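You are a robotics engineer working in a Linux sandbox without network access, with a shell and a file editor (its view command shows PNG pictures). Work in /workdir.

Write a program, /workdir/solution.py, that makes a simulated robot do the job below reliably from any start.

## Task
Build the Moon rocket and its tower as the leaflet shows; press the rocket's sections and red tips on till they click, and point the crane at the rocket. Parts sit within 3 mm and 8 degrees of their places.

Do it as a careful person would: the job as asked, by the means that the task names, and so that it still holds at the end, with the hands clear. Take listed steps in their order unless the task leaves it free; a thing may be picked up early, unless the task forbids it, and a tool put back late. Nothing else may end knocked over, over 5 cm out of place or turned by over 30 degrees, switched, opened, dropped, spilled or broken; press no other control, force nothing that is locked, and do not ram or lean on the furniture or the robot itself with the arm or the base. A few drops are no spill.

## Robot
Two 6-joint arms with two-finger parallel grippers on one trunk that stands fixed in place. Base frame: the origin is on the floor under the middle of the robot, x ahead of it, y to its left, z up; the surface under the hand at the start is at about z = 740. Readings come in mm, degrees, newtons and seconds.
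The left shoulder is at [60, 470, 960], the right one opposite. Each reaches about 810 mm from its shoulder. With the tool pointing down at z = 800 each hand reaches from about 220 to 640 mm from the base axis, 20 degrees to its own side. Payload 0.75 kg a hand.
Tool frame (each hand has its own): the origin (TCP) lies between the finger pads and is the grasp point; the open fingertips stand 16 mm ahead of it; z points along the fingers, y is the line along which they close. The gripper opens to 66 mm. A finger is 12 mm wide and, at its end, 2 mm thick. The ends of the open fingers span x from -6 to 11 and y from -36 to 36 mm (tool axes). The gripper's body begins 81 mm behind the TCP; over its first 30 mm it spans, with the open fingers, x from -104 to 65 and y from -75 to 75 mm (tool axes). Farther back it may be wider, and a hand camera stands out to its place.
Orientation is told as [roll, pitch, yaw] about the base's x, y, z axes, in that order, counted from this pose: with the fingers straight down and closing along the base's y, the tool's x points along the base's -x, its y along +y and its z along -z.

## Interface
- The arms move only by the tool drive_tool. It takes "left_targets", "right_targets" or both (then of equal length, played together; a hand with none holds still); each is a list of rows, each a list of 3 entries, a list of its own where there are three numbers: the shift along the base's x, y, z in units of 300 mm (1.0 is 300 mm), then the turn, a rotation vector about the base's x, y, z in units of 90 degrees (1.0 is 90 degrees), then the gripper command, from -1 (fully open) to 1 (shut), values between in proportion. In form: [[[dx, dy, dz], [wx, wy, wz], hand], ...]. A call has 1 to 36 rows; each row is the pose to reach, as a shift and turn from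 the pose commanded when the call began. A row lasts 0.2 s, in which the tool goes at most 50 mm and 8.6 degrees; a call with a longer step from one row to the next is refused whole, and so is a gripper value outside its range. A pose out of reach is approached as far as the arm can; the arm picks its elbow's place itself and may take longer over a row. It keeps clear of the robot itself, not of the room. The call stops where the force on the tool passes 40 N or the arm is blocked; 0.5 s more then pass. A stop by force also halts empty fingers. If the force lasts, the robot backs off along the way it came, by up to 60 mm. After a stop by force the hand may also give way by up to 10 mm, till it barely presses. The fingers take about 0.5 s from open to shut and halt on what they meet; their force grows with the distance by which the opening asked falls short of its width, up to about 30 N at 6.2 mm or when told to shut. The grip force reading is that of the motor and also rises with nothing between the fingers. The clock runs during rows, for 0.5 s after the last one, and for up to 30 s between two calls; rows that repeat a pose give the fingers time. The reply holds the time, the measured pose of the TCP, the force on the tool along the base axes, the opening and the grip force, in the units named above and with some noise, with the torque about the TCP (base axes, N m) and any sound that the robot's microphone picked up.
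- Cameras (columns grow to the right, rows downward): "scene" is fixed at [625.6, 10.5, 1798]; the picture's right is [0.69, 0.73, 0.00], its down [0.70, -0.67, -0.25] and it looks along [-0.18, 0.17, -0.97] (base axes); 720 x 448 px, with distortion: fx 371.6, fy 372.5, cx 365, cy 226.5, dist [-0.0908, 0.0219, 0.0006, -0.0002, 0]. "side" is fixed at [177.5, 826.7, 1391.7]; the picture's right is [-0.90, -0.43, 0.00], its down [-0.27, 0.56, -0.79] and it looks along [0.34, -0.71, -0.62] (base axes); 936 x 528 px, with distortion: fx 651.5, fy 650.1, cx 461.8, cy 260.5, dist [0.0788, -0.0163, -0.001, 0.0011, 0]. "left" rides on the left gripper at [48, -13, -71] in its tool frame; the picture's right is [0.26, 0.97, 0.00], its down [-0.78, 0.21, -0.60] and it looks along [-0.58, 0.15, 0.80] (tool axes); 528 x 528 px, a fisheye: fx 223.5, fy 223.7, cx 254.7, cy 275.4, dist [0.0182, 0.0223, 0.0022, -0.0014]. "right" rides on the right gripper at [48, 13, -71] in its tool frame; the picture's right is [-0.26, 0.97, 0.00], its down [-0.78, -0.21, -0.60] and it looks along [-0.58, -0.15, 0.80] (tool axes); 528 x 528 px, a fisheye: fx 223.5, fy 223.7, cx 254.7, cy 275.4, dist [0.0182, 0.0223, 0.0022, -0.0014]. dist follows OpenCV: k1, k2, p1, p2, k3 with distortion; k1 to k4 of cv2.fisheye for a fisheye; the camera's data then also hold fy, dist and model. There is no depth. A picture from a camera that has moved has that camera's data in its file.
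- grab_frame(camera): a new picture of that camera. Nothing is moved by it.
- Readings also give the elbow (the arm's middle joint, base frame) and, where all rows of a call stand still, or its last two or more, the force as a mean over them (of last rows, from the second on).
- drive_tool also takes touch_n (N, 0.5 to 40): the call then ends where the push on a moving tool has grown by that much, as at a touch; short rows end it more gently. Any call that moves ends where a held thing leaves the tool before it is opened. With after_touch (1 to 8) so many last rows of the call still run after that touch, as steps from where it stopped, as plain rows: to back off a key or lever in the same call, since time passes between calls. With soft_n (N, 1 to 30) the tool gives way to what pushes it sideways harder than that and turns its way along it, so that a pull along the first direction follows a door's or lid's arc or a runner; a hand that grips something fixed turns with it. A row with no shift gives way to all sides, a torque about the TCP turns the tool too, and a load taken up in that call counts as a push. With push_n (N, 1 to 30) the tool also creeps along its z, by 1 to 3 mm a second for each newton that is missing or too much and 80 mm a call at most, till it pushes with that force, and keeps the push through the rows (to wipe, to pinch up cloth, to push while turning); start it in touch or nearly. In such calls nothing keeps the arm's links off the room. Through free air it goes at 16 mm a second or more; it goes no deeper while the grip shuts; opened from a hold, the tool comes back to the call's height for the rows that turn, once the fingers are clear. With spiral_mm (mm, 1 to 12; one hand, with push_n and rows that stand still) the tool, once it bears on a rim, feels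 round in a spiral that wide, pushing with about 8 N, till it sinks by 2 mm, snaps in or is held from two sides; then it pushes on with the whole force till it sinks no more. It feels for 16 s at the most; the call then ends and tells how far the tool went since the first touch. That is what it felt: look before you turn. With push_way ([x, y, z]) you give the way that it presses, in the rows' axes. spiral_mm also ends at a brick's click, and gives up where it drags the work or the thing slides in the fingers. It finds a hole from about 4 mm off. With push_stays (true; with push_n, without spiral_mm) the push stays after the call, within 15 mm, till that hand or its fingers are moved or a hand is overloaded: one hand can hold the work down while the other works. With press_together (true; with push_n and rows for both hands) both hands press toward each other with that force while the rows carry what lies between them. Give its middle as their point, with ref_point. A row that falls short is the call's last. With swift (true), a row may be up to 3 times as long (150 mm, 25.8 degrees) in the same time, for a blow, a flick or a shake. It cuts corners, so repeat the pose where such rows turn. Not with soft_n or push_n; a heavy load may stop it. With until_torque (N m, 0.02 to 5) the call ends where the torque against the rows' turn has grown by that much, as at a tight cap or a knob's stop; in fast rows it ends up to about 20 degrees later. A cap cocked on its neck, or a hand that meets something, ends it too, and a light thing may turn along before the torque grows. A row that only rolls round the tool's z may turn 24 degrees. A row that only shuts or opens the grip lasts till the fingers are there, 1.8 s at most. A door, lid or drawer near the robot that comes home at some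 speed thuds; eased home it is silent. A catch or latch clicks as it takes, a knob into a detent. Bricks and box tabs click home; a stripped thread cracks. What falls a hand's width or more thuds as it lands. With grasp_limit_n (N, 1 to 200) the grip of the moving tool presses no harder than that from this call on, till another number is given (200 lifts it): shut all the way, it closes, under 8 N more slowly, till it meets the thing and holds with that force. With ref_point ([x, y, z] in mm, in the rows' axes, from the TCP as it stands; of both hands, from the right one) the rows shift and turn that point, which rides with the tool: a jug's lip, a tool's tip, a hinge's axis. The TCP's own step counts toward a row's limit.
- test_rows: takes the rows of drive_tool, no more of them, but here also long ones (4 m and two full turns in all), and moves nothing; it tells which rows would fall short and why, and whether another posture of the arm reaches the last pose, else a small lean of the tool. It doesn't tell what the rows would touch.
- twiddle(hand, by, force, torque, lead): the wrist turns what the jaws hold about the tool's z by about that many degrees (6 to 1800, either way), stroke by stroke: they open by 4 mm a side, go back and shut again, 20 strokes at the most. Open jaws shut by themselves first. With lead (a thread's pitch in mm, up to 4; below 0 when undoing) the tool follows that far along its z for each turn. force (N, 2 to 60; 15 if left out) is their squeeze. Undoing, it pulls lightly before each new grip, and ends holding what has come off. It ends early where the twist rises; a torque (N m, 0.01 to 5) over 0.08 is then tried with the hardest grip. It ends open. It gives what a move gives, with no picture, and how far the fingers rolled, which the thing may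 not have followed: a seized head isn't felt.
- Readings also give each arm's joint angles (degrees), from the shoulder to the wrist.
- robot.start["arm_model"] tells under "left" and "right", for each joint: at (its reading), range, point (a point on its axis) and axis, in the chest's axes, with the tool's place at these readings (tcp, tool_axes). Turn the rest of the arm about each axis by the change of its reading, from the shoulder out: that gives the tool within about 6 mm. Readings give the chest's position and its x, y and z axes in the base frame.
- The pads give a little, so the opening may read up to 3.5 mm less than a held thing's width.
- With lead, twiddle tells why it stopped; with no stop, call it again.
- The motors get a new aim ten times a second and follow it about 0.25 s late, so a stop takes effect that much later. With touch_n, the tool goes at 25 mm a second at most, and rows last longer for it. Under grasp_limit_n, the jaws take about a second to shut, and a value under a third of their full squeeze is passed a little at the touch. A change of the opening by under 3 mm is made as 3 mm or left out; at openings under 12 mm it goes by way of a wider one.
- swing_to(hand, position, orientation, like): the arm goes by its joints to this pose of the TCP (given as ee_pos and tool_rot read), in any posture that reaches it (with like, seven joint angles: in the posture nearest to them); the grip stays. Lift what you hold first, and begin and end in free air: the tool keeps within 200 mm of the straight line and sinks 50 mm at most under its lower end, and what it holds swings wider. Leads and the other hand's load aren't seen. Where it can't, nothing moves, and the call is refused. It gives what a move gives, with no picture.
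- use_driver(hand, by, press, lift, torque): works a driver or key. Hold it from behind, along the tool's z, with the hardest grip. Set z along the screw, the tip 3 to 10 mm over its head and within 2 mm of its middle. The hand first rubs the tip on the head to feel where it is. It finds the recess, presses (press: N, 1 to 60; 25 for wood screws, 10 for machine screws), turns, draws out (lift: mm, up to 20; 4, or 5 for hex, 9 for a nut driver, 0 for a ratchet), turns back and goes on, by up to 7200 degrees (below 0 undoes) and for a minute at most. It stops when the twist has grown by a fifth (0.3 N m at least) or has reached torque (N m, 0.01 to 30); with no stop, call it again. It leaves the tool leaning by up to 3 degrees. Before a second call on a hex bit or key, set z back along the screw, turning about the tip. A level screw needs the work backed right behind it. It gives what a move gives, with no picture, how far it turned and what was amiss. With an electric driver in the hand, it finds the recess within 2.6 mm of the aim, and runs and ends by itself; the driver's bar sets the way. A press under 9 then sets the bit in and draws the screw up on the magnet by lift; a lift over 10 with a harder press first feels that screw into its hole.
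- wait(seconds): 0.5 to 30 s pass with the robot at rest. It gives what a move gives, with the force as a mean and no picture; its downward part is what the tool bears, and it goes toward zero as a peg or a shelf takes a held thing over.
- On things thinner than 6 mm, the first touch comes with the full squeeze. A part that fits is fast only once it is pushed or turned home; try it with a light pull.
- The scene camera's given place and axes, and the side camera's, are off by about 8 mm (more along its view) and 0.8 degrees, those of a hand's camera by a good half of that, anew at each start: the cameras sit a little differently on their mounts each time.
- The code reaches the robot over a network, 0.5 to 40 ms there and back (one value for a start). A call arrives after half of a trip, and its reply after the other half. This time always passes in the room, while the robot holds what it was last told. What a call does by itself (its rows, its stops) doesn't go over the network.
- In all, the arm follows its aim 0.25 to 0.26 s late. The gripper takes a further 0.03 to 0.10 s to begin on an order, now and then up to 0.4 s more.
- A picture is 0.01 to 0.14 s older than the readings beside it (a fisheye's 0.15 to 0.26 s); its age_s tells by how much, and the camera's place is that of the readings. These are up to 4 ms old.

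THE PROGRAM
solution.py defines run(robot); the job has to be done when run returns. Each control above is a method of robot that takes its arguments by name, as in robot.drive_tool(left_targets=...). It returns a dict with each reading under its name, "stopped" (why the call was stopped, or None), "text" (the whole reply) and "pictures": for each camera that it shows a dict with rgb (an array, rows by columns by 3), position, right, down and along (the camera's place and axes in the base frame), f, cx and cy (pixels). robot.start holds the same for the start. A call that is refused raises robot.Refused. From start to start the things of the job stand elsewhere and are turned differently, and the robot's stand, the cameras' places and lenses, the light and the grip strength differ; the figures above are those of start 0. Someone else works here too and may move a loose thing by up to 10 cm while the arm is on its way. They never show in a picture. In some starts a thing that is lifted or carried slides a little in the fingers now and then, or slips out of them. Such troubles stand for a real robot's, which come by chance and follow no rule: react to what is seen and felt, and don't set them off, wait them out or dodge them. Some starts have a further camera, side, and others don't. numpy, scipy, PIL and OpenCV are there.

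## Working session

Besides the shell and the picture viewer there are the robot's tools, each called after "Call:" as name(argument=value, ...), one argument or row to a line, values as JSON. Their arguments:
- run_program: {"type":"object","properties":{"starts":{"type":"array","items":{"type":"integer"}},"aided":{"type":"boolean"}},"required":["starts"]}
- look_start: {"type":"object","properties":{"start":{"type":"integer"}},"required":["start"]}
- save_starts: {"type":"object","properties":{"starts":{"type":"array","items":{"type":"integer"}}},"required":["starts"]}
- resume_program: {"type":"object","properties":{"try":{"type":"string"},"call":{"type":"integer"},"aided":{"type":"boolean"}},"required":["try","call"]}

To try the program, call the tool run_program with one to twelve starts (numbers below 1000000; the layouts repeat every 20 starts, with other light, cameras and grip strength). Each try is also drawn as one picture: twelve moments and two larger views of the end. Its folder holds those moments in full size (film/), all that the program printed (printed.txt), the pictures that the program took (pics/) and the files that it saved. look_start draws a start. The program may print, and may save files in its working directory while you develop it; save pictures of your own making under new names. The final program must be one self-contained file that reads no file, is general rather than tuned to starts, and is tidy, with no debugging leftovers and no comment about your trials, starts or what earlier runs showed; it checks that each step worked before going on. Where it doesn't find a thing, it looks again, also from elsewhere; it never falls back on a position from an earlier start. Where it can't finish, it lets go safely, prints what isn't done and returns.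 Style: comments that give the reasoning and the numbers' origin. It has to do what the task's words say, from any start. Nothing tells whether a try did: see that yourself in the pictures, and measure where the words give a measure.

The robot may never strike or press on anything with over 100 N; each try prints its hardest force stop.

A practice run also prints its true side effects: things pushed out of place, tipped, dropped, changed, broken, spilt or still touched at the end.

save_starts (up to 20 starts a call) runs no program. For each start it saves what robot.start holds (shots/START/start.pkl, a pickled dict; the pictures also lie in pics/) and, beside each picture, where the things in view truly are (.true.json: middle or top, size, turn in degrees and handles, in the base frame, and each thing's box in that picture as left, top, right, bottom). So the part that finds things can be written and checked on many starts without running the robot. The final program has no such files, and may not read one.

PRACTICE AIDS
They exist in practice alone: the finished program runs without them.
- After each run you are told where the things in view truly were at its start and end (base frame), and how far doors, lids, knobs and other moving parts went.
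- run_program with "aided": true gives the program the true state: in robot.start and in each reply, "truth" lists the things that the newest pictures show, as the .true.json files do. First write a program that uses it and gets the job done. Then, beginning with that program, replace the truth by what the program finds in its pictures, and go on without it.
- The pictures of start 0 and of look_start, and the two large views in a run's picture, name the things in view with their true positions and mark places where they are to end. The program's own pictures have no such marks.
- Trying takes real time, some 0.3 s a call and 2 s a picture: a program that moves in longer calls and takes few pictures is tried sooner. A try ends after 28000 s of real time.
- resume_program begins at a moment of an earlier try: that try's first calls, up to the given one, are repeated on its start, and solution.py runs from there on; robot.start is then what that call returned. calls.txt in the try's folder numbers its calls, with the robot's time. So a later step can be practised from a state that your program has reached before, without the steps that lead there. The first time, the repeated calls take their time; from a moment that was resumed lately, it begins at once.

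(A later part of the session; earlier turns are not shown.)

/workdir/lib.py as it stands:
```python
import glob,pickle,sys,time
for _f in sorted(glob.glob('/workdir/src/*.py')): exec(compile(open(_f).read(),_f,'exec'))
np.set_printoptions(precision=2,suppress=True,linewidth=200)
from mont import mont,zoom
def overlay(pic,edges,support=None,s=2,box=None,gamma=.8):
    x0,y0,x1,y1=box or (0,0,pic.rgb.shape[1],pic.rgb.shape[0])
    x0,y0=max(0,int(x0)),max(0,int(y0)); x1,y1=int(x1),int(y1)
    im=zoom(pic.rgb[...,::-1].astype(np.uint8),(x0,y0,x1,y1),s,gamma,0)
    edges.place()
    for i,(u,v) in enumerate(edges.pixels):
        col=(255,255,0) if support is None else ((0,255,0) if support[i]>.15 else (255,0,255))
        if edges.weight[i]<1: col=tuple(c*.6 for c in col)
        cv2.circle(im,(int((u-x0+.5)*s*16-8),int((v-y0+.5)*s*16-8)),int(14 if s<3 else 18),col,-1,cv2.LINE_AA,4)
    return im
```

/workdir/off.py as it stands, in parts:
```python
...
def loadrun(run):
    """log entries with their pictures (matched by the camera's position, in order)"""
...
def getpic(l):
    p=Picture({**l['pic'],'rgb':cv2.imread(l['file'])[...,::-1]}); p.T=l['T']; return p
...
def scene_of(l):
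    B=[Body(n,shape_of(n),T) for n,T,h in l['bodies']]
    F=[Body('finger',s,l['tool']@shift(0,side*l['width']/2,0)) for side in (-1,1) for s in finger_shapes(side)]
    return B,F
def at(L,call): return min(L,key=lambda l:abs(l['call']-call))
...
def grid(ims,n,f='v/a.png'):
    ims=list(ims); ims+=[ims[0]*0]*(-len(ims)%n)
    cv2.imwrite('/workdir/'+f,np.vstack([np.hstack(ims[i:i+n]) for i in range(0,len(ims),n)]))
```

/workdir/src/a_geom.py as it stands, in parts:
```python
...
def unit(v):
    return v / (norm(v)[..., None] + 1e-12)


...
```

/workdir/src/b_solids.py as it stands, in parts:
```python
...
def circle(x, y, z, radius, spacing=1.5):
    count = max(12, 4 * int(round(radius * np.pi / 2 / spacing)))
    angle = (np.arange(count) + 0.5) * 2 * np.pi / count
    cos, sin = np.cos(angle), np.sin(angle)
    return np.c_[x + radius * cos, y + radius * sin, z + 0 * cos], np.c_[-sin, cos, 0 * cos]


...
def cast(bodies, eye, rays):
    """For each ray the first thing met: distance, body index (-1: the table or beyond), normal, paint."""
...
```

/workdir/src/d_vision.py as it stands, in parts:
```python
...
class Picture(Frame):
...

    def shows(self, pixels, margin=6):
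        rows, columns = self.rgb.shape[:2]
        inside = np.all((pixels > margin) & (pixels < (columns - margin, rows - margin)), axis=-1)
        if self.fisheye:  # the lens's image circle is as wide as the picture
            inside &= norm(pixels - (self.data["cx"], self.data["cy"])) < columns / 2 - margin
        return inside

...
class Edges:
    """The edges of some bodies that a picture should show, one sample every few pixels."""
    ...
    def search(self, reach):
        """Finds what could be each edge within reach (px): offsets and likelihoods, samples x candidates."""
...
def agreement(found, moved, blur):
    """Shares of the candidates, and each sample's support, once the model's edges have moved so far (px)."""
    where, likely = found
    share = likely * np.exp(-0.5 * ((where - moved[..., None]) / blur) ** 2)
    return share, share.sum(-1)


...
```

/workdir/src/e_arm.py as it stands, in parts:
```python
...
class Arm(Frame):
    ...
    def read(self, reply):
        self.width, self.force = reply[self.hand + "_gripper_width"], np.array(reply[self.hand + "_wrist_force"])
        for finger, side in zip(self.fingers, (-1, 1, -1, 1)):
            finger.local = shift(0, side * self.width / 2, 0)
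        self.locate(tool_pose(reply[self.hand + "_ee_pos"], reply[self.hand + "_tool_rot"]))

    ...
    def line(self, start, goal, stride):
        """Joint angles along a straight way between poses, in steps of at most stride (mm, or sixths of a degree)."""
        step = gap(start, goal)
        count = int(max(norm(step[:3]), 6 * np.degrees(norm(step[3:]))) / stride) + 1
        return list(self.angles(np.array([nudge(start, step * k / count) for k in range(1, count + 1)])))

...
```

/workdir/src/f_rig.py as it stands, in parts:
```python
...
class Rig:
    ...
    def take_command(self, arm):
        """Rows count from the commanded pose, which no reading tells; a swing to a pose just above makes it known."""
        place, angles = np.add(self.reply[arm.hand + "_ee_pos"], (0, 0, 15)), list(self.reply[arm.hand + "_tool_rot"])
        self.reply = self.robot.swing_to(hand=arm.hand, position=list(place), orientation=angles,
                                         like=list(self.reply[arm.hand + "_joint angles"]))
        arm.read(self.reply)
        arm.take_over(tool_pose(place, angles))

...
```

Call:
resume_program(
  try="012_start5",
  call=247,
)

```text
start 5: the program ran to its end; ended at 466 s after 5 calls; force stops 0; side effects: rk nose0 broken; bit~0/3 is still touched; picture: runs/013_start5/film.png
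truly, at the start (base frame, mm): launch pad middle [413.0, -48.0, 758.0], turned -120.0 degrees; tail section middle [435.0, 301.0, 765.0], turned -88.0 degrees; red tail fin middle [328.0, 286.0, 761.0], turned -88.0 degrees; red tail fin middle [331.0, 191.0, 761.0], turned -88.0 degrees; red tail fin middle [370.0, 287.0, 761.0], turned -88.0 degrees; red tail fin middle [373.0, 193.0, 761.0], turned -88.0 degrees; strap-on booster middle [533.0, 230.0, 797.0], turned -88.0 degrees; tower section middle [535.0, -330.0, 800.0], turned -90.0 degrees; strap-on booster middle [535.0, 170.0, 797.0], turned -88.0 degrees; tower section middle [535.0, -390.0, 800.0], turned -90.0 degrees; yellow crane middle [435.0, -353.0, 759.0], turned -90.0 degrees; first stage middle [527.0, 304.0, 788.0], turned -88.0 degrees; black interstage ring middle [348.0, -253.0, 756.0], turned -90.0 degrees; second stage middle [532.0, -253.0, 776.0], turned -90.0 degrees; third stage middle [440.0, -245.0, 767.0], turned -90.0 degrees; silver capsule middle [348.0, -327.0, 761.0], turned -90.0 degrees
truly, at the end (base frame, mm): launch pad middle [413.0, -48.0, 758.0], turned -120.0 degrees; tail section middle [393.0, -83.0, 783.0], turned -165.0 degrees; red tail fin middle [335.0, 280.0, 761.0], turned -87.0 degrees; red tail fin middle [341.0, 186.0, 761.0], turned -87.0 degrees; red tail fin middle [383.0, -43.0, 779.0], turned 105.0 degrees; red tail fin middle [383.0, 188.0, 761.0], turned -87.0 degrees; strap-on booster middle [371.0, -122.0, 815.0], turned -138.0 degrees; tower section middle [535.0, -330.0, 800.0], turned -90.0 degrees; strap-on booster middle [415.0, -44.0, 815.0], turned -136.0 degrees; tower section middle [535.0, -390.0, 800.0], turned -90.0 degrees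; yellow crane middle [435.0, -353.0, 759.0], turned -90.0 degrees; first stage middle [393.0, -83.0, 841.0], turned -30.0 degrees; black interstage ring middle [348.0, -253.0, 756.0], turned -90.0 degrees; second stage middle [532.0, -253.0, 776.0], turned -90.0 degrees; third stage middle [440.0, -245.0, 767.0], turned -90.0 degrees; silver capsule middle [348.0, -327.0, 761.0], turned -90.0 degrees
time: 464.1
left_ee_pos: [444.4, 224.5, 761.9]
left_tool_rot: [-0.9, -41.3, 93.2]
left_wrist_force: [-0.8, 2.9, 6.4]
left_mean force: [-0.96, 3.18, 5.76]
left_ft_torque: [0.09, -0.03, -0.06]
left_gripper_width: 18.1
left_grasp_force: 32.3
left_joint angles: [44.1, 58.0, 0.0, 63.5, -27.3, 90.8, 144.6]
left_elbow: [265.0, 270.9, 1068.9]
right_ee_pos: [278.0, -513.4, 1039.1]
right_tool_rot: [0.9, -0.8, 1.1]
right_wrist_force: [0.7, 0.2, -0.2]
right_mean force: [0.46, 0.0, -0.09]
right_ft_torque: [0.01, 0.03, -0.01]
right_gripper_width: 42.5
right_grasp_force: 0.1
right_joint angles: [-12.2, -26.2, 0.0, 119.4, 1.0, 86.3, -13.3]
right_elbow: [-16.8, -453.0, 1254.9]
left joints allow a turn about the tool's z of: [320.0, -30.0]
chest position: [-0.2, 0.0, 959.9]
chest axes: [[1.0, 0.0, 0.0001], [0.0, 1.0, 0.0], [-0.0001, 0.0, 1.0]]
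heard: crash
time: 466.1
left_ee_pos: [438.8, 222.2, 780.6]
left_tool_rot: [0.9, -41.6, 92.0]
left_wrist_force: [5.5, -4.6, -3.5]
left_ft_torque: [-0.04, -0.1, 0.01]
left_gripper_width: 18.1
left_grasp_force: 33.8
left_joint angles: [44.5, 55.9, 0.0, 63.8, -26.5, 93.2, 143.3]
left_elbow: [260.8, 272.1, 1078.9]
right_ee_pos: [277.9, -513.4, 1039.1]
right_tool_rot: [0.9, -0.8, 1.1]
right_wrist_force: [1.5, -0.3, -0.2]
right_ft_torque: [-0.02, -0.01, -0.01]
right_gripper_width: 42.5
right_grasp_force: 0.0
right_joint angles: [-12.2, -26.2, 0.0, 119.4, 1.0, 86.3, -13.3]
right_elbow: [-16.8, -453.0, 1254.9]
left joints allow a turn about the tool's z of: [310.0, -30.0]
chest position: [-0.1, 0.0, 959.9]
chest axes: [[1.0, 0.0, 0.0], [0.0, 1.0, 0.0], [0.0, 0.0, 1.0]]
```

```bash
cd /workdir; ls runs/013_start5/pics; sed -n 87,88p runs/012_start5/log.txt; python - <<'EOF'
import cv2,glob,numpy as np
fs=sorted(glob.glob('runs/013_start5/pics/*left.png'))
ims=[cv2.resize((255*(cv2.imread(f)[120:400,120:400]/255)**.7).astype(np.uint8),(600,600),interpolation=cv2.INTER_CUBIC) for f in (fs[0],fs[-1])]
cv2.imwrite('v/a.png',np.hstack(ims))
EOF
```

```text
286_left.json
286_left.png
287_side.json
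287_side.png
288_scene.json
288_scene.png
290_left.json
290_left.png
  85   166    !! {'push_n': 8, 'push_way': [0, 0, -1], 'spiral_mm': 4} ['the left tool went since the first touch: [-5.6, 4.6, -31.3]', 'stopped in row 9 (left hand): it sank and bears again, or is held from two sides; the commanded pose is now the measured one']
  86   168     pressing part [-1.9 -1.8  4.  -6.6 -4.  -1.2] F [ 1.3 -0.7  1.6] w 3.0
```

View /workdir/v/a.png

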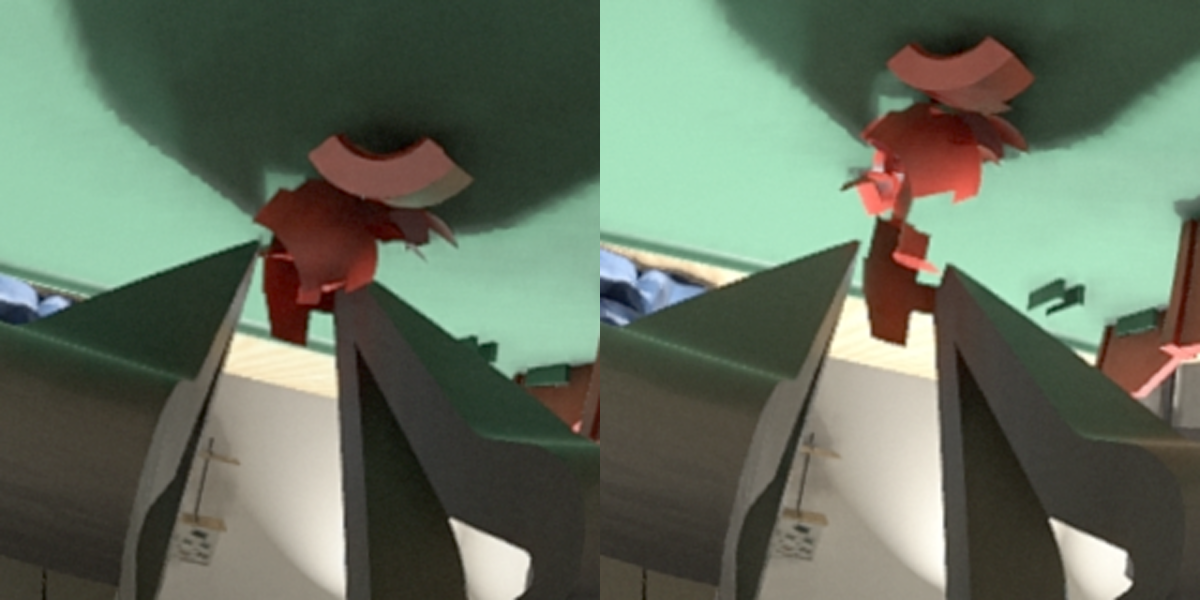

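```bash
cd /workdir
cat > solution.py <<'EOF'
def run(robot):
    for lim in (10,14,18,22,26,30,200):
        r=robot.drive_tool(left_targets=[[[0,0,0],[0,0,0],1]]*3,grasp_limit_n=lim)
        print(lim,r['time'],r['left_gripper_width'],r['left_grasp_force'],r['left_ee_pos'],[l for l in r['text'].split('\n') if not l.startswith(('left_','right_','time','chest'))])
    for k in range(4):
        for g,lim in ((-.27,200),(1,[20,25,30,200][k])):
            r=robot.drive_tool(left_targets=[[[0,0,0],[0,0,0],g]]*3,grasp_limit_n=lim)
            print(g,lim,r['time'],r['left_gripper_width'],r['left_grasp_force'],r['left_ee_pos'],[l for l in r['text'].split('\n') if not l.startswith(('left_','right_','time','chest'))])
EOF
```

```text
(no output)
```

Call:
resume_program(
  try="012_start5",
  call=246,
)

```text
start 5: the program ran to its end; ended at 484 s after 15 calls; force stops 0; side effects: rk nose0 broken; rk tray a is still touched; bit~0/4 is still touched; picture: runs/014_start5/film.png
truly, at the start (base frame, mm): launch pad middle [413.0, -48.0, 758.0], turned -120.0 degrees; tail section middle [435.0, 301.0, 765.0], turned -88.0 degrees; red tail fin middle [328.0, 286.0, 761.0], turned -88.0 degrees; red tail fin middle [331.0, 191.0, 761.0], turned -88.0 degrees; red tail fin middle [370.0, 287.0, 761.0], turned -88.0 degrees; red tail fin middle [373.0, 193.0, 761.0], turned -88.0 degrees; strap-on booster middle [533.0, 230.0, 797.0], turned -88.0 degrees; tower section middle [535.0, -330.0, 800.0], turned -90.0 degrees; strap-on booster middle [535.0, 170.0, 797.0], turned -88.0 degrees; tower section middle [535.0, -390.0, 800.0], turned -90.0 degrees; yellow crane middle [435.0, -353.0, 759.0], turned -90.0 degrees; first stage middle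 [527.0, 304.0, 788.0], turned -88.0 degrees; black interstage ring middle [348.0, -253.0, 756.0], turned -90.0 degrees; second stage middle [532.0, -253.0, 776.0], turned -90.0 degrees; third stage middle [440.0, -245.0, 767.0], turned -90.0 degrees; silver capsule middle [348.0, -327.0, 761.0], turned -90.0 degrees
truly, at the end (base frame, mm): launch pad middle [413.0, -48.0, 758.0], turned -120.0 degrees; tail section middle [393.0, -83.0, 783.0], turned -165.0 degrees; red tail fin middle [335.0, 280.0, 761.0], turned -87.0 degrees; red tail fin middle [340.0, 187.0, 761.0], turned -87.0 degrees; red tail fin middle [383.0, -43.0, 779.0], turned 105.0 degrees; red tail fin middle [382.0, 189.0, 761.0], turned -87.0 degrees; strap-on booster middle [371.0, -122.0, 815.0], turned -138.0 degrees; tower section middle [535.0, -330.0, 800.0], turned -90.0 degrees; strap-on booster middle [415.0, -44.0, 815.0], turned -136.0 degrees; tower section middle [535.0, -390.0, 800.0], turned -90.0 degrees; yellow crane middle [435.0, -353.0, 759.0], turned -90.0 degrees; first stage middle [393.0, -83.0, 841.0], turned -30.0 degrees; black interstage ring middle [348.0, -253.0, 756.0], turned -90.0 degrees; second stage middle [532.0, -253.0, 776.0], turned -90.0 degrees; third stage middle [440.0, -245.0, 767.0], turned -90.0 degrees; silver capsule middle [348.0, -327.0, 761.0], turned -90.0 degrees
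10 465.1 24.8 8.8 [439.1, 221.0, 757.1] ["left joints allow a turn about the tool's z of: [320.0, -30.0]"]
14 466.2 24.8 12.6 [439.1, 220.9, 757.0] ["left joints allow a turn about the tool's z of: [320.0, -30.0]"]
18 467.3 24.4 15.9 [439.2, 220.9, 757.1] ["left joints allow a turn about the tool's z of: [320.0, -30.0]"]
22 468.4 24.4 19.5 [439.2, 220.9, 757.0] ["left joints allow a turn about the tool's z of: [320.0, -30.0]"]
26 469.6 24.4 19.6 [439.3, 220.8, 757.0] ["left joints allow a turn about the tool's z of: [320.0, -30.0]"]
30 471.2 19.2 33.2 [438.3, 219.8, 757.1] ["left joints allow a turn about the tool's z of: [320.0, -30.0]", 'heard: crash']
200 472.3 19.2 32.3 [438.3, 219.7, 757.1] ["left joints allow a turn about the tool's z of: [320.0, -30.0]"]
-0.27 200 473.6 42.5 0.0 [438.3, 219.7, 757.0] ["left joints allow a turn about the tool's z of: [320.0, -30.0]"]
1 20 475.5 19.6 18.2 [438.3, 219.7, 756.9] ["left joints allow a turn about the tool's z of: [320.0, -30.0]"]
-0.27 200 476.8 41.4 0.0 [438.3, 219.6, 756.9] ["left joints allow a turn about the tool's z of: [320.0, -30.0]"]
1 25 478.7 19.2 23.2 [438.3, 219.6, 756.8] ["left joints allow a turn about the tool's z of: [320.0, -30.0]"]
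-0.27 200 480.1 42.5 0.1 [438.6, 219.7, 756.8] ["left joints allow a turn about the tool's z of: [320.0, -30.0]"]
1 30 481.4 19.2 33.0 [438.5, 219.7, 756.8] ["left joints allow a turn about the tool's z of: [320.0, -30.0]"]
-0.27 200 482.7 42.2 0.1 [438.6, 219.7, 756.8] ["left joints allow a turn about the tool's z of: [320.0, -30.0]"]
1 200 484.0 19.2 32.7 [438.1, 219.6, 756.7] ["left joints allow a turn about the tool's z of: [320.0, -30.0]"]
```

```bash
cd /workdir; for s in 0 2 5; do echo start $s; awk '/TAKE/{n=$4;c=0} /pressing/{c++; last=$0} /snap/{sn=c+1} /pressed \[10/{print n, "snap at press",sn, substr(last,index(last,"part")); } /MOUNT/{c=0} /pressed \[4/{c=0}' runs/012_start$s/log.txt; done; sed -n 57,90p runs/012_start5/log.txt | cut -c1-210 | sed 's/cpu.*//; s/fixed.*arm/arm/'
```

```text
start 0
first snap at press 3 part [-1.6  0.4  1.5  0.2 -0.2  0.2] F [ 3.5 -1.8 15.9] w 48.3
tip snap at press 3 part [-1.3  2.2 -1.1  0.1 -0.4  0.1] F [ 1.  -1.3 20.2] w 24.8
tip snap at press 4 part [-2.3  2.7 -2.2  0.6  0.4  1. ] F [-3.4  2.8 23.5] w 24.5
ring snap at press 3 part [-0.6  0.9  0.1  0.3  0.   0.4] F [ 5.8 -4.2 22.4] w 49.0
second snap at press 3 part [-0.   0.8 -0.   0.7  0.  -0.4] F [ 6.3 -2.5 18.3] w 47.9
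third snap at press 4 part [-2.7  1.6 -0.1  0.6  0.  -0.2] F [ 5.5 -2.3 23.5] w 33.3
capsule snap at press 2 part [ 0.3  0.8 -0.   0.4  0.1  0.2] F [-2.9  0.8 16.4] w 23.5
escape snap at press 1 part [-0.7  1.3 -0.4 -0.4 -0.3 -0.1] F [ 3.6 -2.4  9.1] w 13.3
start 2
first snap at press 3 part [ 0.3 -0.8  0.1 -0.2 -0.1 -0.7] F [ 0.   0.3 18.3] w 48.6
tip snap at press 3 part [-0.2 -0.8 -1.3  0.3 -0.6  0.1] F [ 1.2 -1.9 22.7] w 24.9
ring snap at press 3 part [-0.9 -0.1  0.4 -0.2 -0.1 -0.5] F [ 2.5 -3.7 20.2] w 48.4
second snap at press 3 part [-0.2 -0.6  0.7  0.1 -0.4  0. ] F [ 1.5  2.5 19.7] w 48.0
third snap at press 2 part [ 0.4 -0.3  0.2 -0.4  0.2  0.1] F [ 0.9  1.8 16.5] w 33.7
capsule snap at press 3 part [-0.6 -0.2  0.4  0.4 -0.6  0.1] F [ 2.9  1.6 23.8] w 23.3
escape snap at press 2 part [-1.5 -0.5  0.7  0.2  0.2  0.3] F [ 0.1 -0.6 15.6] w 13.4
start 5
first snap at press 4 part [-2.5  0.7  0.5 -0.1 -0.6 -0.1] F [  8.3 -13.9  23.2] w 48.5
tip snap at press 2 part [-1.3  0.4 -1.6  0.3  0.1 -0.6] F [ 4.4 -5.3 15.3] w 24.8
  55   111   grip 0 -> 3.0 33.2 [ 0.1  0.9  0.1  0.  -0.3  0.3]
  56   113   move [-0.   0.3 -0.5  0.  -0.1 -0.1] part [-12.  332.7  -0.5  -0.2  -0.1 167. ] F [ 1.9 -1.6 -2.6]
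  57   113   look arm [ 0.4 -0.5 -0.5 -0.1  0.1 -0.1] | fin 0.48/70 [-0.6 -0.  -0.6  0.1  0.2  0. ] part [-11.6 332.5  -0.2  -0.3   0.2 166.9] 
  57   113  MOUNT
  59   122  travel left [381.5 -38.3 854.2] [-3.3  3.9 -4.7  1.   0.3  0.1] q [-55.  40.  72. -13.  43.  26.] lead [-0.  -1.1 -0.8 -0.4 -0.1  0.3] 
  60   122   look arm [ 1.3  0.3  0.4 -0.1  0.1  0.1] | fin 0.50/66 [-0.2 -0.1  0.3  0.1 -0.4  0.3] | tail 0.93/207 [ 0.   0.5 -0.4  0.   0.   0. ] part [-2.6  4.4 55.   0.6  0.2 -
  61   124   move [-1.3 -1.7  1.4 -0.3  0.1 -0.5] part [-1.4 -1.9 39.6 -0.3  0.1 -0.5] F [-1.4  3.7 -0.2]
  62   124   look arm [ 0.6  0.6 -0.3 -0.1 -0.1  0. ] | fin 0.53/66 [-0.1 -0.   0.1  0.  -0.2  0.1] | tail 0.86/148 [ 0.2  0.2 -0.3  0.   0.   0. ] part [-0.9 -1.4 39.5 -0.5 -0.  -
  63   125   move [-0.6  0.5 -0.6  0.1  0.1 -0. ] part [-0.6  0.5 37.1  0.1  0.1 -0. ] F [-3.6  5.9  1.2]
  64   127   move [ 1.5 -2.4  7.  -0.8 -0.6  0.1] part [ 1.9 -2.8 34.3 -0.8 -0.6  0.1] F [-0.5  1.1  6.8]
  65   129     pressing part [ 2.  -2.8 34.3 -0.8 -0.7 -0.1] F [-1.6  2.3  9.5] w 3.0
  66   130     pressing part [ 2.1 -3.  34.2 -0.9 -0.8 -0.1] F [ 0.4 -0.1 11.9] w 3.0
  67   132   pressed [4, 7] part [ 2.1 -2.7 34.4 -0.8 -0.7 -0.1] F [-2.5  3.   0.6]
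  68   133   move [-0.3  0.  -2.9  0.3  0.2  0.1] part [ 1.7 -2.5 35.2 -0.6 -0.5  0. ] F [ 2.  -2.7 -2.5]
  69   133   look arm [ 0.5  0.6 -0.3 -0.1 -0.  -0. ] | fin 0.53/69 [-0.  -0.1 -0.   0.1  0.1  0.2] | tail 0.91/146 [ 0.1  0.2 -0.1  0.   0.  -0. ] part [ 2.  -1.9 35.1 -0.6 -0.5 -
  70   135   move [-0.1 -0.2 -2.8  0.  -0.  -0.2] part [-0.1 -0.1 34.9  0.  -0.  -0.2] F [ 1.1 -0.3 -2.2]
  71   136   move [-0.1 -0.2 -2.2  0.  -0.  -0.2] part [-0.1 -0.1 35.5  0.  -0.  -0.2] F [ 1.7 -2.8 -2.3]
  72   136   move [ 0.5 -0.7  1.3 -0.2 -0.1  0.1] part [ 0.6 -0.8 39.  -0.2 -0.1  0.1] F [ 3.9 -4.7 -2.6]
  73   139   move [ 1.8 -1.7  6.9 -0.4 -0.6  0.2] part [ 2.1 -1.9 34.2 -0.4 -0.6  0.2] F [0.2 1.  4.8]
  74   140     pressing part [ 2.  -1.9 34.1 -0.5 -0.5  0.5] F [-0.1  1.8  5.3] w 3.0
  75   142     pressing part [ 1.9 -1.9 34.1 -0.5 -0.5  0.4] F [ 1.  -0.4  9. ] w 3.0
  76   144   pressed [4, 7] part [ 1.6 -1.4 34.3 -0.4 -0.5  0.4] F [-0.3 -0.4 -0.4]
  77   145   move [-0.9  1.3 -2.6  0.4  0.3  0.2] part [ 0.6  0.1 35.6  0.1 -0.2  0.6] F [ 1.3 -2.1 -2.1]
  78   145   look arm [ 0.5  0.8 -0.1 -0.1  0.   0. ] | fin 0.56/68 [-0.1 -0.  -0.   0.1 -0.2 -0. ] | tail 0.92/127 [ 0.1  0.2 -0.1  0.   0.   0. ] part [ 0.9  0.9 35.7 -0.2 -0.1  
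  79   146   move [-0.1  1.  -0.5  0.3  0.1  0.4] part [-0.1  1.2 37.2  0.3  0.1  0.4] F [-0.9  2.8 -1. ]
  80   147   move [0.3 0.5 0.4 0.2 0.1 0.4] part [ 0.3  0.6 38.   0.2  0.1  0.4] F [-1.7  4.3 -1.1]
  81   149   move [ 1.2 -1.8  7.3 -0.5 -0.5 -0.1] part [ 1.5 -2.1 34.6 -0.5 -0.5 -0.1] F [-1.   1.8  6.5]
  82   151     pressing part [ 1.6 -2.2 34.5 -0.6 -0.5 -0.1] F [ 0.8 -2.5  9.1] w 3.0
  83   152     pressing part [ 1.8 -2.5 34.4 -0.7 -0.6 -0.4] F [ 1.  -1.6  9.7] w 3.0
  84   154   pressed [4, 7] part [ 2.  -2.3 34.7 -0.7 -0.6 -0.4] F [ 1.7 -1.3  1.1]
  85   166    !! {'push_n': 8, 'push_way': [0, 0, -1], 'spiral_mm': 4} ['the left tool went since the first touch: [-5.6, 4.6, -31.3]', 'stopped in row 9 (left hand): it sank and bears again, or is held from tw
  86   168     pressing part [-1.9 -1.8  4.  -6.6 -4.  -1.2] F [ 1.3 -0.7  1.6] w 3.0
  87   170     pressing part [-1.5 -1.4  3.8 -6.5 -4.2 -1.2] F [ 1.7 -2.9  3.9] w 3.0
  88   171     pressing part [-1.6 -1.3  3.6 -6.5 -4.1 -1.3] F [ 2.2 -4.3  8.2] w 3.0
```

```bash
cd /workdir; sed -n 96,116p runs/012_start5/log.txt | cut -c1-210 | sed 's/cpu.*//'; echo; grep "TAKE\|MISHAP" runs/012_start0/log.txt | cut -c1-120; tail -12 runs/012_start0/log.txt | cut -c1-200; cat > t.py <<'EOF'
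from off import *
ims=[]
for run,calls in (('012_start5',(99,102,107)),('012_start0',(9999,))):
  L=loadrun(run)
  for call in calls:
    l=at(L,call); p=getpic(l); B,F=scene_of(l)
    E=Edges(p,B+F,B); sup=agreement(E.search(3),0*E.weight,.7)[1]
    ims+=[cv2.resize(overlay(p,E,sup,2,(60,0,470,410)),(560,560),interpolation=cv2.INTER_AREA)]
grid(ims,2)
EOF
python t.py
```

```text
  94   188 TAKE fin [331. 191. 744.] lean 0 right tilt 49 grip [ 4.  0. 25.] to fin
  96   200  travel right [331.3 183.8 824.2] [ -7.1  -2.9 -18.2  -1.7   0.6   0.6] q [ 61.  63.  47.  44.  36. -61.] lead [-0.4 -1.3 -0.9  0.4 -0.2 -0.1] 
  97   200   look fixed 0.76/109 pad 0.00/0 arm [ 3.8 -0.6 -3.2  0.1  0.   0. ] | fin 0.49/131 [ 0.5 -0.7  0.   0.   0.   0.3]  
  98   201   move [ 7.  -1.8  0.9  0.1 -0.1 -0.5]  F [-4.  -5.5  2.6]
  99   201   look fixed 0.96/106 pad 0.00/0 arm [ 0.7 -0.5 -1.   0.   0.1 -0.2] | fin 0.71/101 [ 0.   0.   0.   0.   0.  -0.2]  
 100   202   move [-0.1  0.1 -3.4 -0.1 -0.  -0.3]  F [ 4.   8.7 -3.6]
 101   203   move [-1.1 -1.6 -4.1 -0.6  0.3 -0.1]  F [ 1.2  3.1 -3.3]
 102   204   move [ 0.5 -1.2 -1.4 -0.3  0.1  0.2]  F [-0.2  1.1 -2.3]
 103   206   move [ 1.3  0.6  6.2  0.4 -0.2 -0.2]  F [-3.4 -7.6  2.9]
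 104   208   move [ 0.5 -0.1  0.3  0.1  0.1 -0.2]  F [ 3.1  3.9 -3.3]
          MISHAP the fingers landed on the fin
 104   208 TAKE fin [331.5 190.4 744. ] lean 0 right tilt 49 grip [ 4.  0. 25.] to fin
 105   211  travel right [331.8 183.2 824.2] [-0.5  0.8  1.6  0.4  0.3  0. ] q [ 61.  61.  47.  45.  35. -61.] lead [ 0.  -1.8 -0.5  0.2 -0.3 -0.2] 
 106   211   look fixed 0.89/140 pad 0.00/0 arm [-0.  -0.3 -1.7 -0.  -0.  -0.1] | fin 0.78/77 [-0.3 -0.2  0.   0.   0.  -0. ]  
 107   213   move [-0.3  1.   5.1  0.2 -0.2  0.1]  F [-4.2 -7.   2.9]
 108   213   look fixed 0.86/109 pad 0.00/0 arm [ 1.  -0.3 -0.9  0.   0.1 -0.1] | fin 0.67/102 [ 0.1  0.3  0.   0.   0.  -0.1]  
 109   214   move [ 2.   1.5  4.5  0.5 -0.5 -0.3]  F [1.1 1.3 1.2]
 110   215   move [-1.1 -0.3  0.4 -0.1  0.1  0.2]  F [ 0.3 -0.9  1.3]
 111   217   move [-0.6 -0.2 -0.8  0.  -0.1  0.1]  F [-4.1 -7.7  2.5]
 112   217   look fixed 0.30/114 pad 0.00/0 arm [ 0.5 -0.7 -0.8 -0.1  0.  -0. ] | fin 0.30/98 [0. 0. 0. 0. 0. 0.]  
          MISHAP the fin isn't where it was

  22    58 TAKE tail [496. 452. 744.] lean 0 left tilt 12 grip [ 0.  0. 23.] to tail section
  48    95 TAKE fin [424. 434. 744.] lean 0 left tilt 0 grip [ 4.  0. 25.] to fin
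  74   138 TAKE fin [424. 339. 744.] lean 0 left tilt 24 grip [10.  0. 22.] to fin
          MISHAP the fin isn't where it was
  78   148 TAKE fin [426.6 337.9 744. ] lean 0 left tilt 24 grip [10.  0. 22.] to fin
          MISHAP no hand can bring the fin to its place
 102   183 TAKE first [582. 445. 744.] lean 0 left tilt 24 grip [ 0.  0. 60.] to first stage
 137   234 TAKE booster [585. 310. 744.] lean 0 left tilt 12 grip [ 0.  0. 80.] to booster
 161   271 TAKE booster [585. 370. 744.] lean 0 left tilt 24 grip [ 0.  0. 91.] to booster
 187   310 TAKE tip [493. 310. 744.] lean 0 left tilt 12 grip [ 0.  0. 13.] to red tip
 214   349 TAKE tip [493. 370. 744.] lean 0 left tilt 34 grip [ 0.  0. 13.] to red tip
 240   390 TAKE ring [415. -95. 744.] lean 0 left tilt 34 grip [ 0.  0. 14.] to black ring
 265   435 TAKE second [ 598. -114.  744.] lean 0 right tilt -43 grip [ 0.  0. 34.] to [388.7  -1.7 740. ]
 289   484 TAKE second [388.3   0.4 740. ] lean 0 left tilt 24 grip [ 0.  0. 34.] to second stage
 315   525 TAKE third [508. -96. 744.] lean 0 left tilt 43 grip [ 0.  0. 21.] to third stage
 338   563 TAKE capsule [ 408. -168.  744.] lean 0 left tilt 49 grip [ 0.  0. 15.] to capsule
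 361   608 TAKE escape [ 401.2 -232.6  744. ] lean 0 right tilt 0 grip [ 0.  0. 14.] to [389.1 -97.4 744. ]
 384   648 TAKE escape [390.1 -96.6 744. ] lean 0 left tilt 34 grip [ 0.  0. 14.] to escape tower
 412   699 TAKE tower [ 587. -251.  744.] lean 0 right tilt -62 grip [ 0.  0. 80.] to lower tower section
          MISHAP the tower isn't where it was
 414   706 TAKE tower [ 587. -251.  744.] lean 0 right tilt -62 grip [ 0.  0. 80.] to lower tower section
          MISHAP the tower isn't where it was
 410   691   move [-0.2  2.2 -3.5 -0.1  0.1  0.4]  F [-4.9  2.5 -2.8]
 411   691   look fixed 0.91/648 pad 0.91/210 arm [-0.5 -0.3  1.   0.1  0.1 -0.1] | escape 0.76/100 [-0.1  0.1  0.2  0.5  0.2 -0. ]  cpu 0.2
 412   699  travel left [ 280.  520. 1040.] [ 2.9  1.7  2.5  0.2 -1.4 -0.4] q [ 14. -26. 120.  -4.  86.  12.] lead [ 0.  -0.8 -0.4 -0.2  0.3 -0.1] cpu 0.2
 412   699 TAKE tower [ 587. -251.  744.] lean 0 right tilt -62 grip [ 0.  0. 80.] to lower tower section
 413   706  travel right [ 586.3 -257.2  903. ] [ -1.1  -0.5 -13.7  -0.3   0.6   0.3] q [ 4. 44. 76. 71. 69. 61.] lead [-0.2 -1.5 -0.3  0.3  0.2  0.2] cpu 0.1
 414   706   look fixed 0.71/908 pad 0.49/372 arm [ 0.6 -1.9  2.1  0.2 -0.2 -0. ] | tower 0.28/113 [ 2.  -2.6  0.   0.   0.  -0.5]  cpu 0.2
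          MISHAP the tower isn't where it was
 414   706 TAKE tower [ 587. -251.  744.] lean 0 right tilt -62 grip [ 0.  0. 80.] to lower tower section
 415   709  travel right [ 586.3 -257.2  903. ] [ 1.  -1.8 -0.9 -0.3  0.3 -0.2] q [ 4. 43. 77. 70. 69. 62.] lead [-0.1 -1.6 -0.1  0.6  0.2 -0.2] cpu 0.0
 416   709   look fixed 0.72/910 pad 0.49/372 arm [-1.8 -0.6 -1.3 -0.1  0.2  0.1] | tower 0.28/91 [ 2.6 -2.6  0.   0.   0.  -3.4]  cpu 0.2
          MISHAP the tower isn't where it was
 417   717  travel right [ 280. -520. 1040.] [-5.5  1.6  1.3  0.6 -0.7 -0. ] q [-14. -27. 120.   3.  86. -19.] lead [ 0.3 -0.2 -0.5 -0.   0.   0.1] cpu 0.2
```

View /workdir/v/a.png

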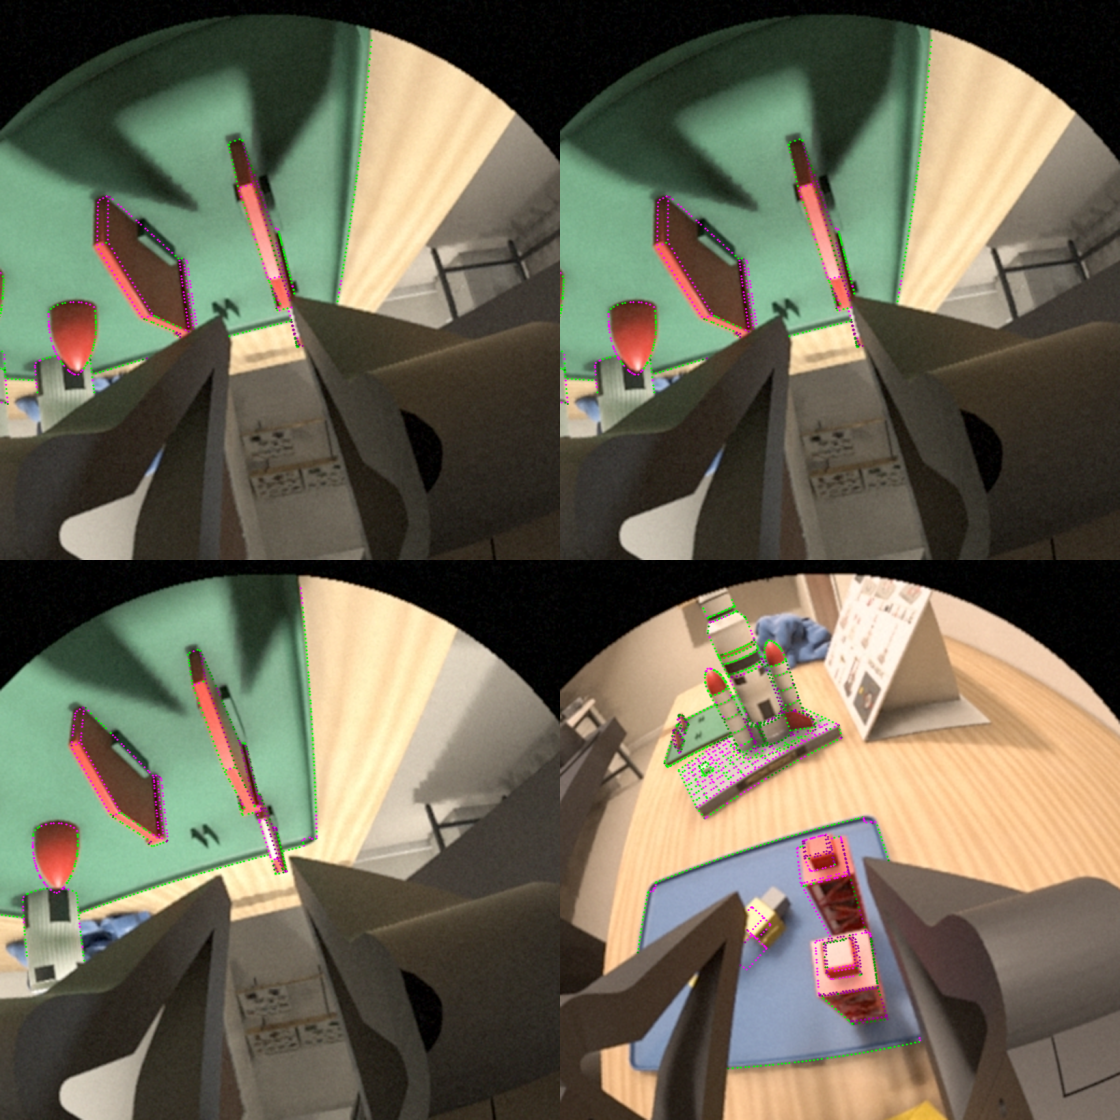

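```bash
cd /workdir; export OMP_NUM_THREADS=1; python - <<'EOF'
import re
s=open('src/d_vision.py').read()
s=s.replace('''    def shows(self, pixels, margin=6):''','''    def rays(self, pixels):
        """The directions that pixels look along, in the base frame."""
        lens = np.array([[self.focal, 0, self.data["cx"]], [0, self.data.get("fy", self.focal), self.data["cy"]], [0, 0, 1]])
        undistort = cv2.fisheye.undistortPoints if self.fisheye else cv2.undistortPoints
        flat = undistort(pixels.reshape(-1, 1, 2).astype(float), lens, np.array(self.data.get("dist", np.zeros(5)), float))
        return unit(np.c_[flat[:, 0], np.ones(len(flat))]) @ self.T[:3, :3].T

    def shows(self, pixels, margin=6):''')
open('src/d_vision.py','w').write(s)
EOF
cat > t.py <<'EOF'
from off import *
D={}
g=np.stack(np.meshgrid(np.arange(2,528,4),np.arange(2,528,4)),-1).astype(float)
for run in ('012_start0','012_start2','012_start5'):
  L=loadrun(run)
  for l in L[:8]+L[8::3]:
    p=getpic(l); B,F=scene_of(l); B=B+F
    d,i,n,pa=cast(B,p.T[:3,3],p.rays(g)); key=((i+1)*100+pa).reshape(132,132).astype(np.float32)
    ok=(cv2.erode(key,np.ones((3,3)))==cv2.dilate(key,np.ones((3,3)))).ravel()&p.shows(g,10).ravel()&(d<400)
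    rgb=cv2.blur(p.rgb,(3,3))[2::4,2::4].reshape(-1,3)
    for k in np.unique(key.ravel()[ok]).astype(int):
        m=ok&(key.ravel()==k); nm=(B[k//100-1].name if k>=100 else 'table')+':'+list(PAINTS)[k%100]
        D.setdefault(nm,{}).setdefault(run[-1]+l['hand'][0],[]).append(rgb[m][np.random.permutation(m.sum())[:150]])
pickle.dump(D,open('v/col.pkl','wb'))
ims=[]
names=['table:wood','green:green','blue:blue','pad:grey','pad:slate','fin:red','tip:red','tower:red','tower:lattice','crane:yellow','first:white','booster:white','second:white','tail:mirror','tail:white','capsule:mirror','ring:black','ring:slate','escape:orange','finger:hand']
for nm in names:
    im=np.full((256,512,3),255,np.uint8)
    for j,(k,v) in enumerate(sorted(D.get(nm,{}).items())):
        c=np.log(np.vstack(v)+6); c=c[np.random.permutation(len(c))[:500]]; col={'0l':(0,0,255),'0r':(0,140,255),'2l':(0,160,0),'2r':(160,160,0),'5l':(255,0,0),'5r':(255,0,255)}[k]
        u,w,b=c[:,0]-c[:,1],c[:,1]-c[:,2],c.mean(1)
        for x,y,z in zip(u,w,b):
            cv2.circle(im,(int(90+x*100),int(150-y*100)),0,col); cv2.circle(im,(int(346+x*100),int((5.6-z)*85)),0,col)
    for x in(90,346): cv2.line(im,(x,0),(x,255),(180,180,180))
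    cv2.line(im,(0,150),(255,150),(180,180,180)); cv2.rectangle(im,(0,0),(511,255),(0,0,0)); cv2.putText(im,nm,(3,250),0,.6,(0,0,0))
    ims.append(im)
grid(ims,3)
EOF
time python t.py
```

```text
real	0m6.516s
user	0m6.218s
sys	0m0.158s
```

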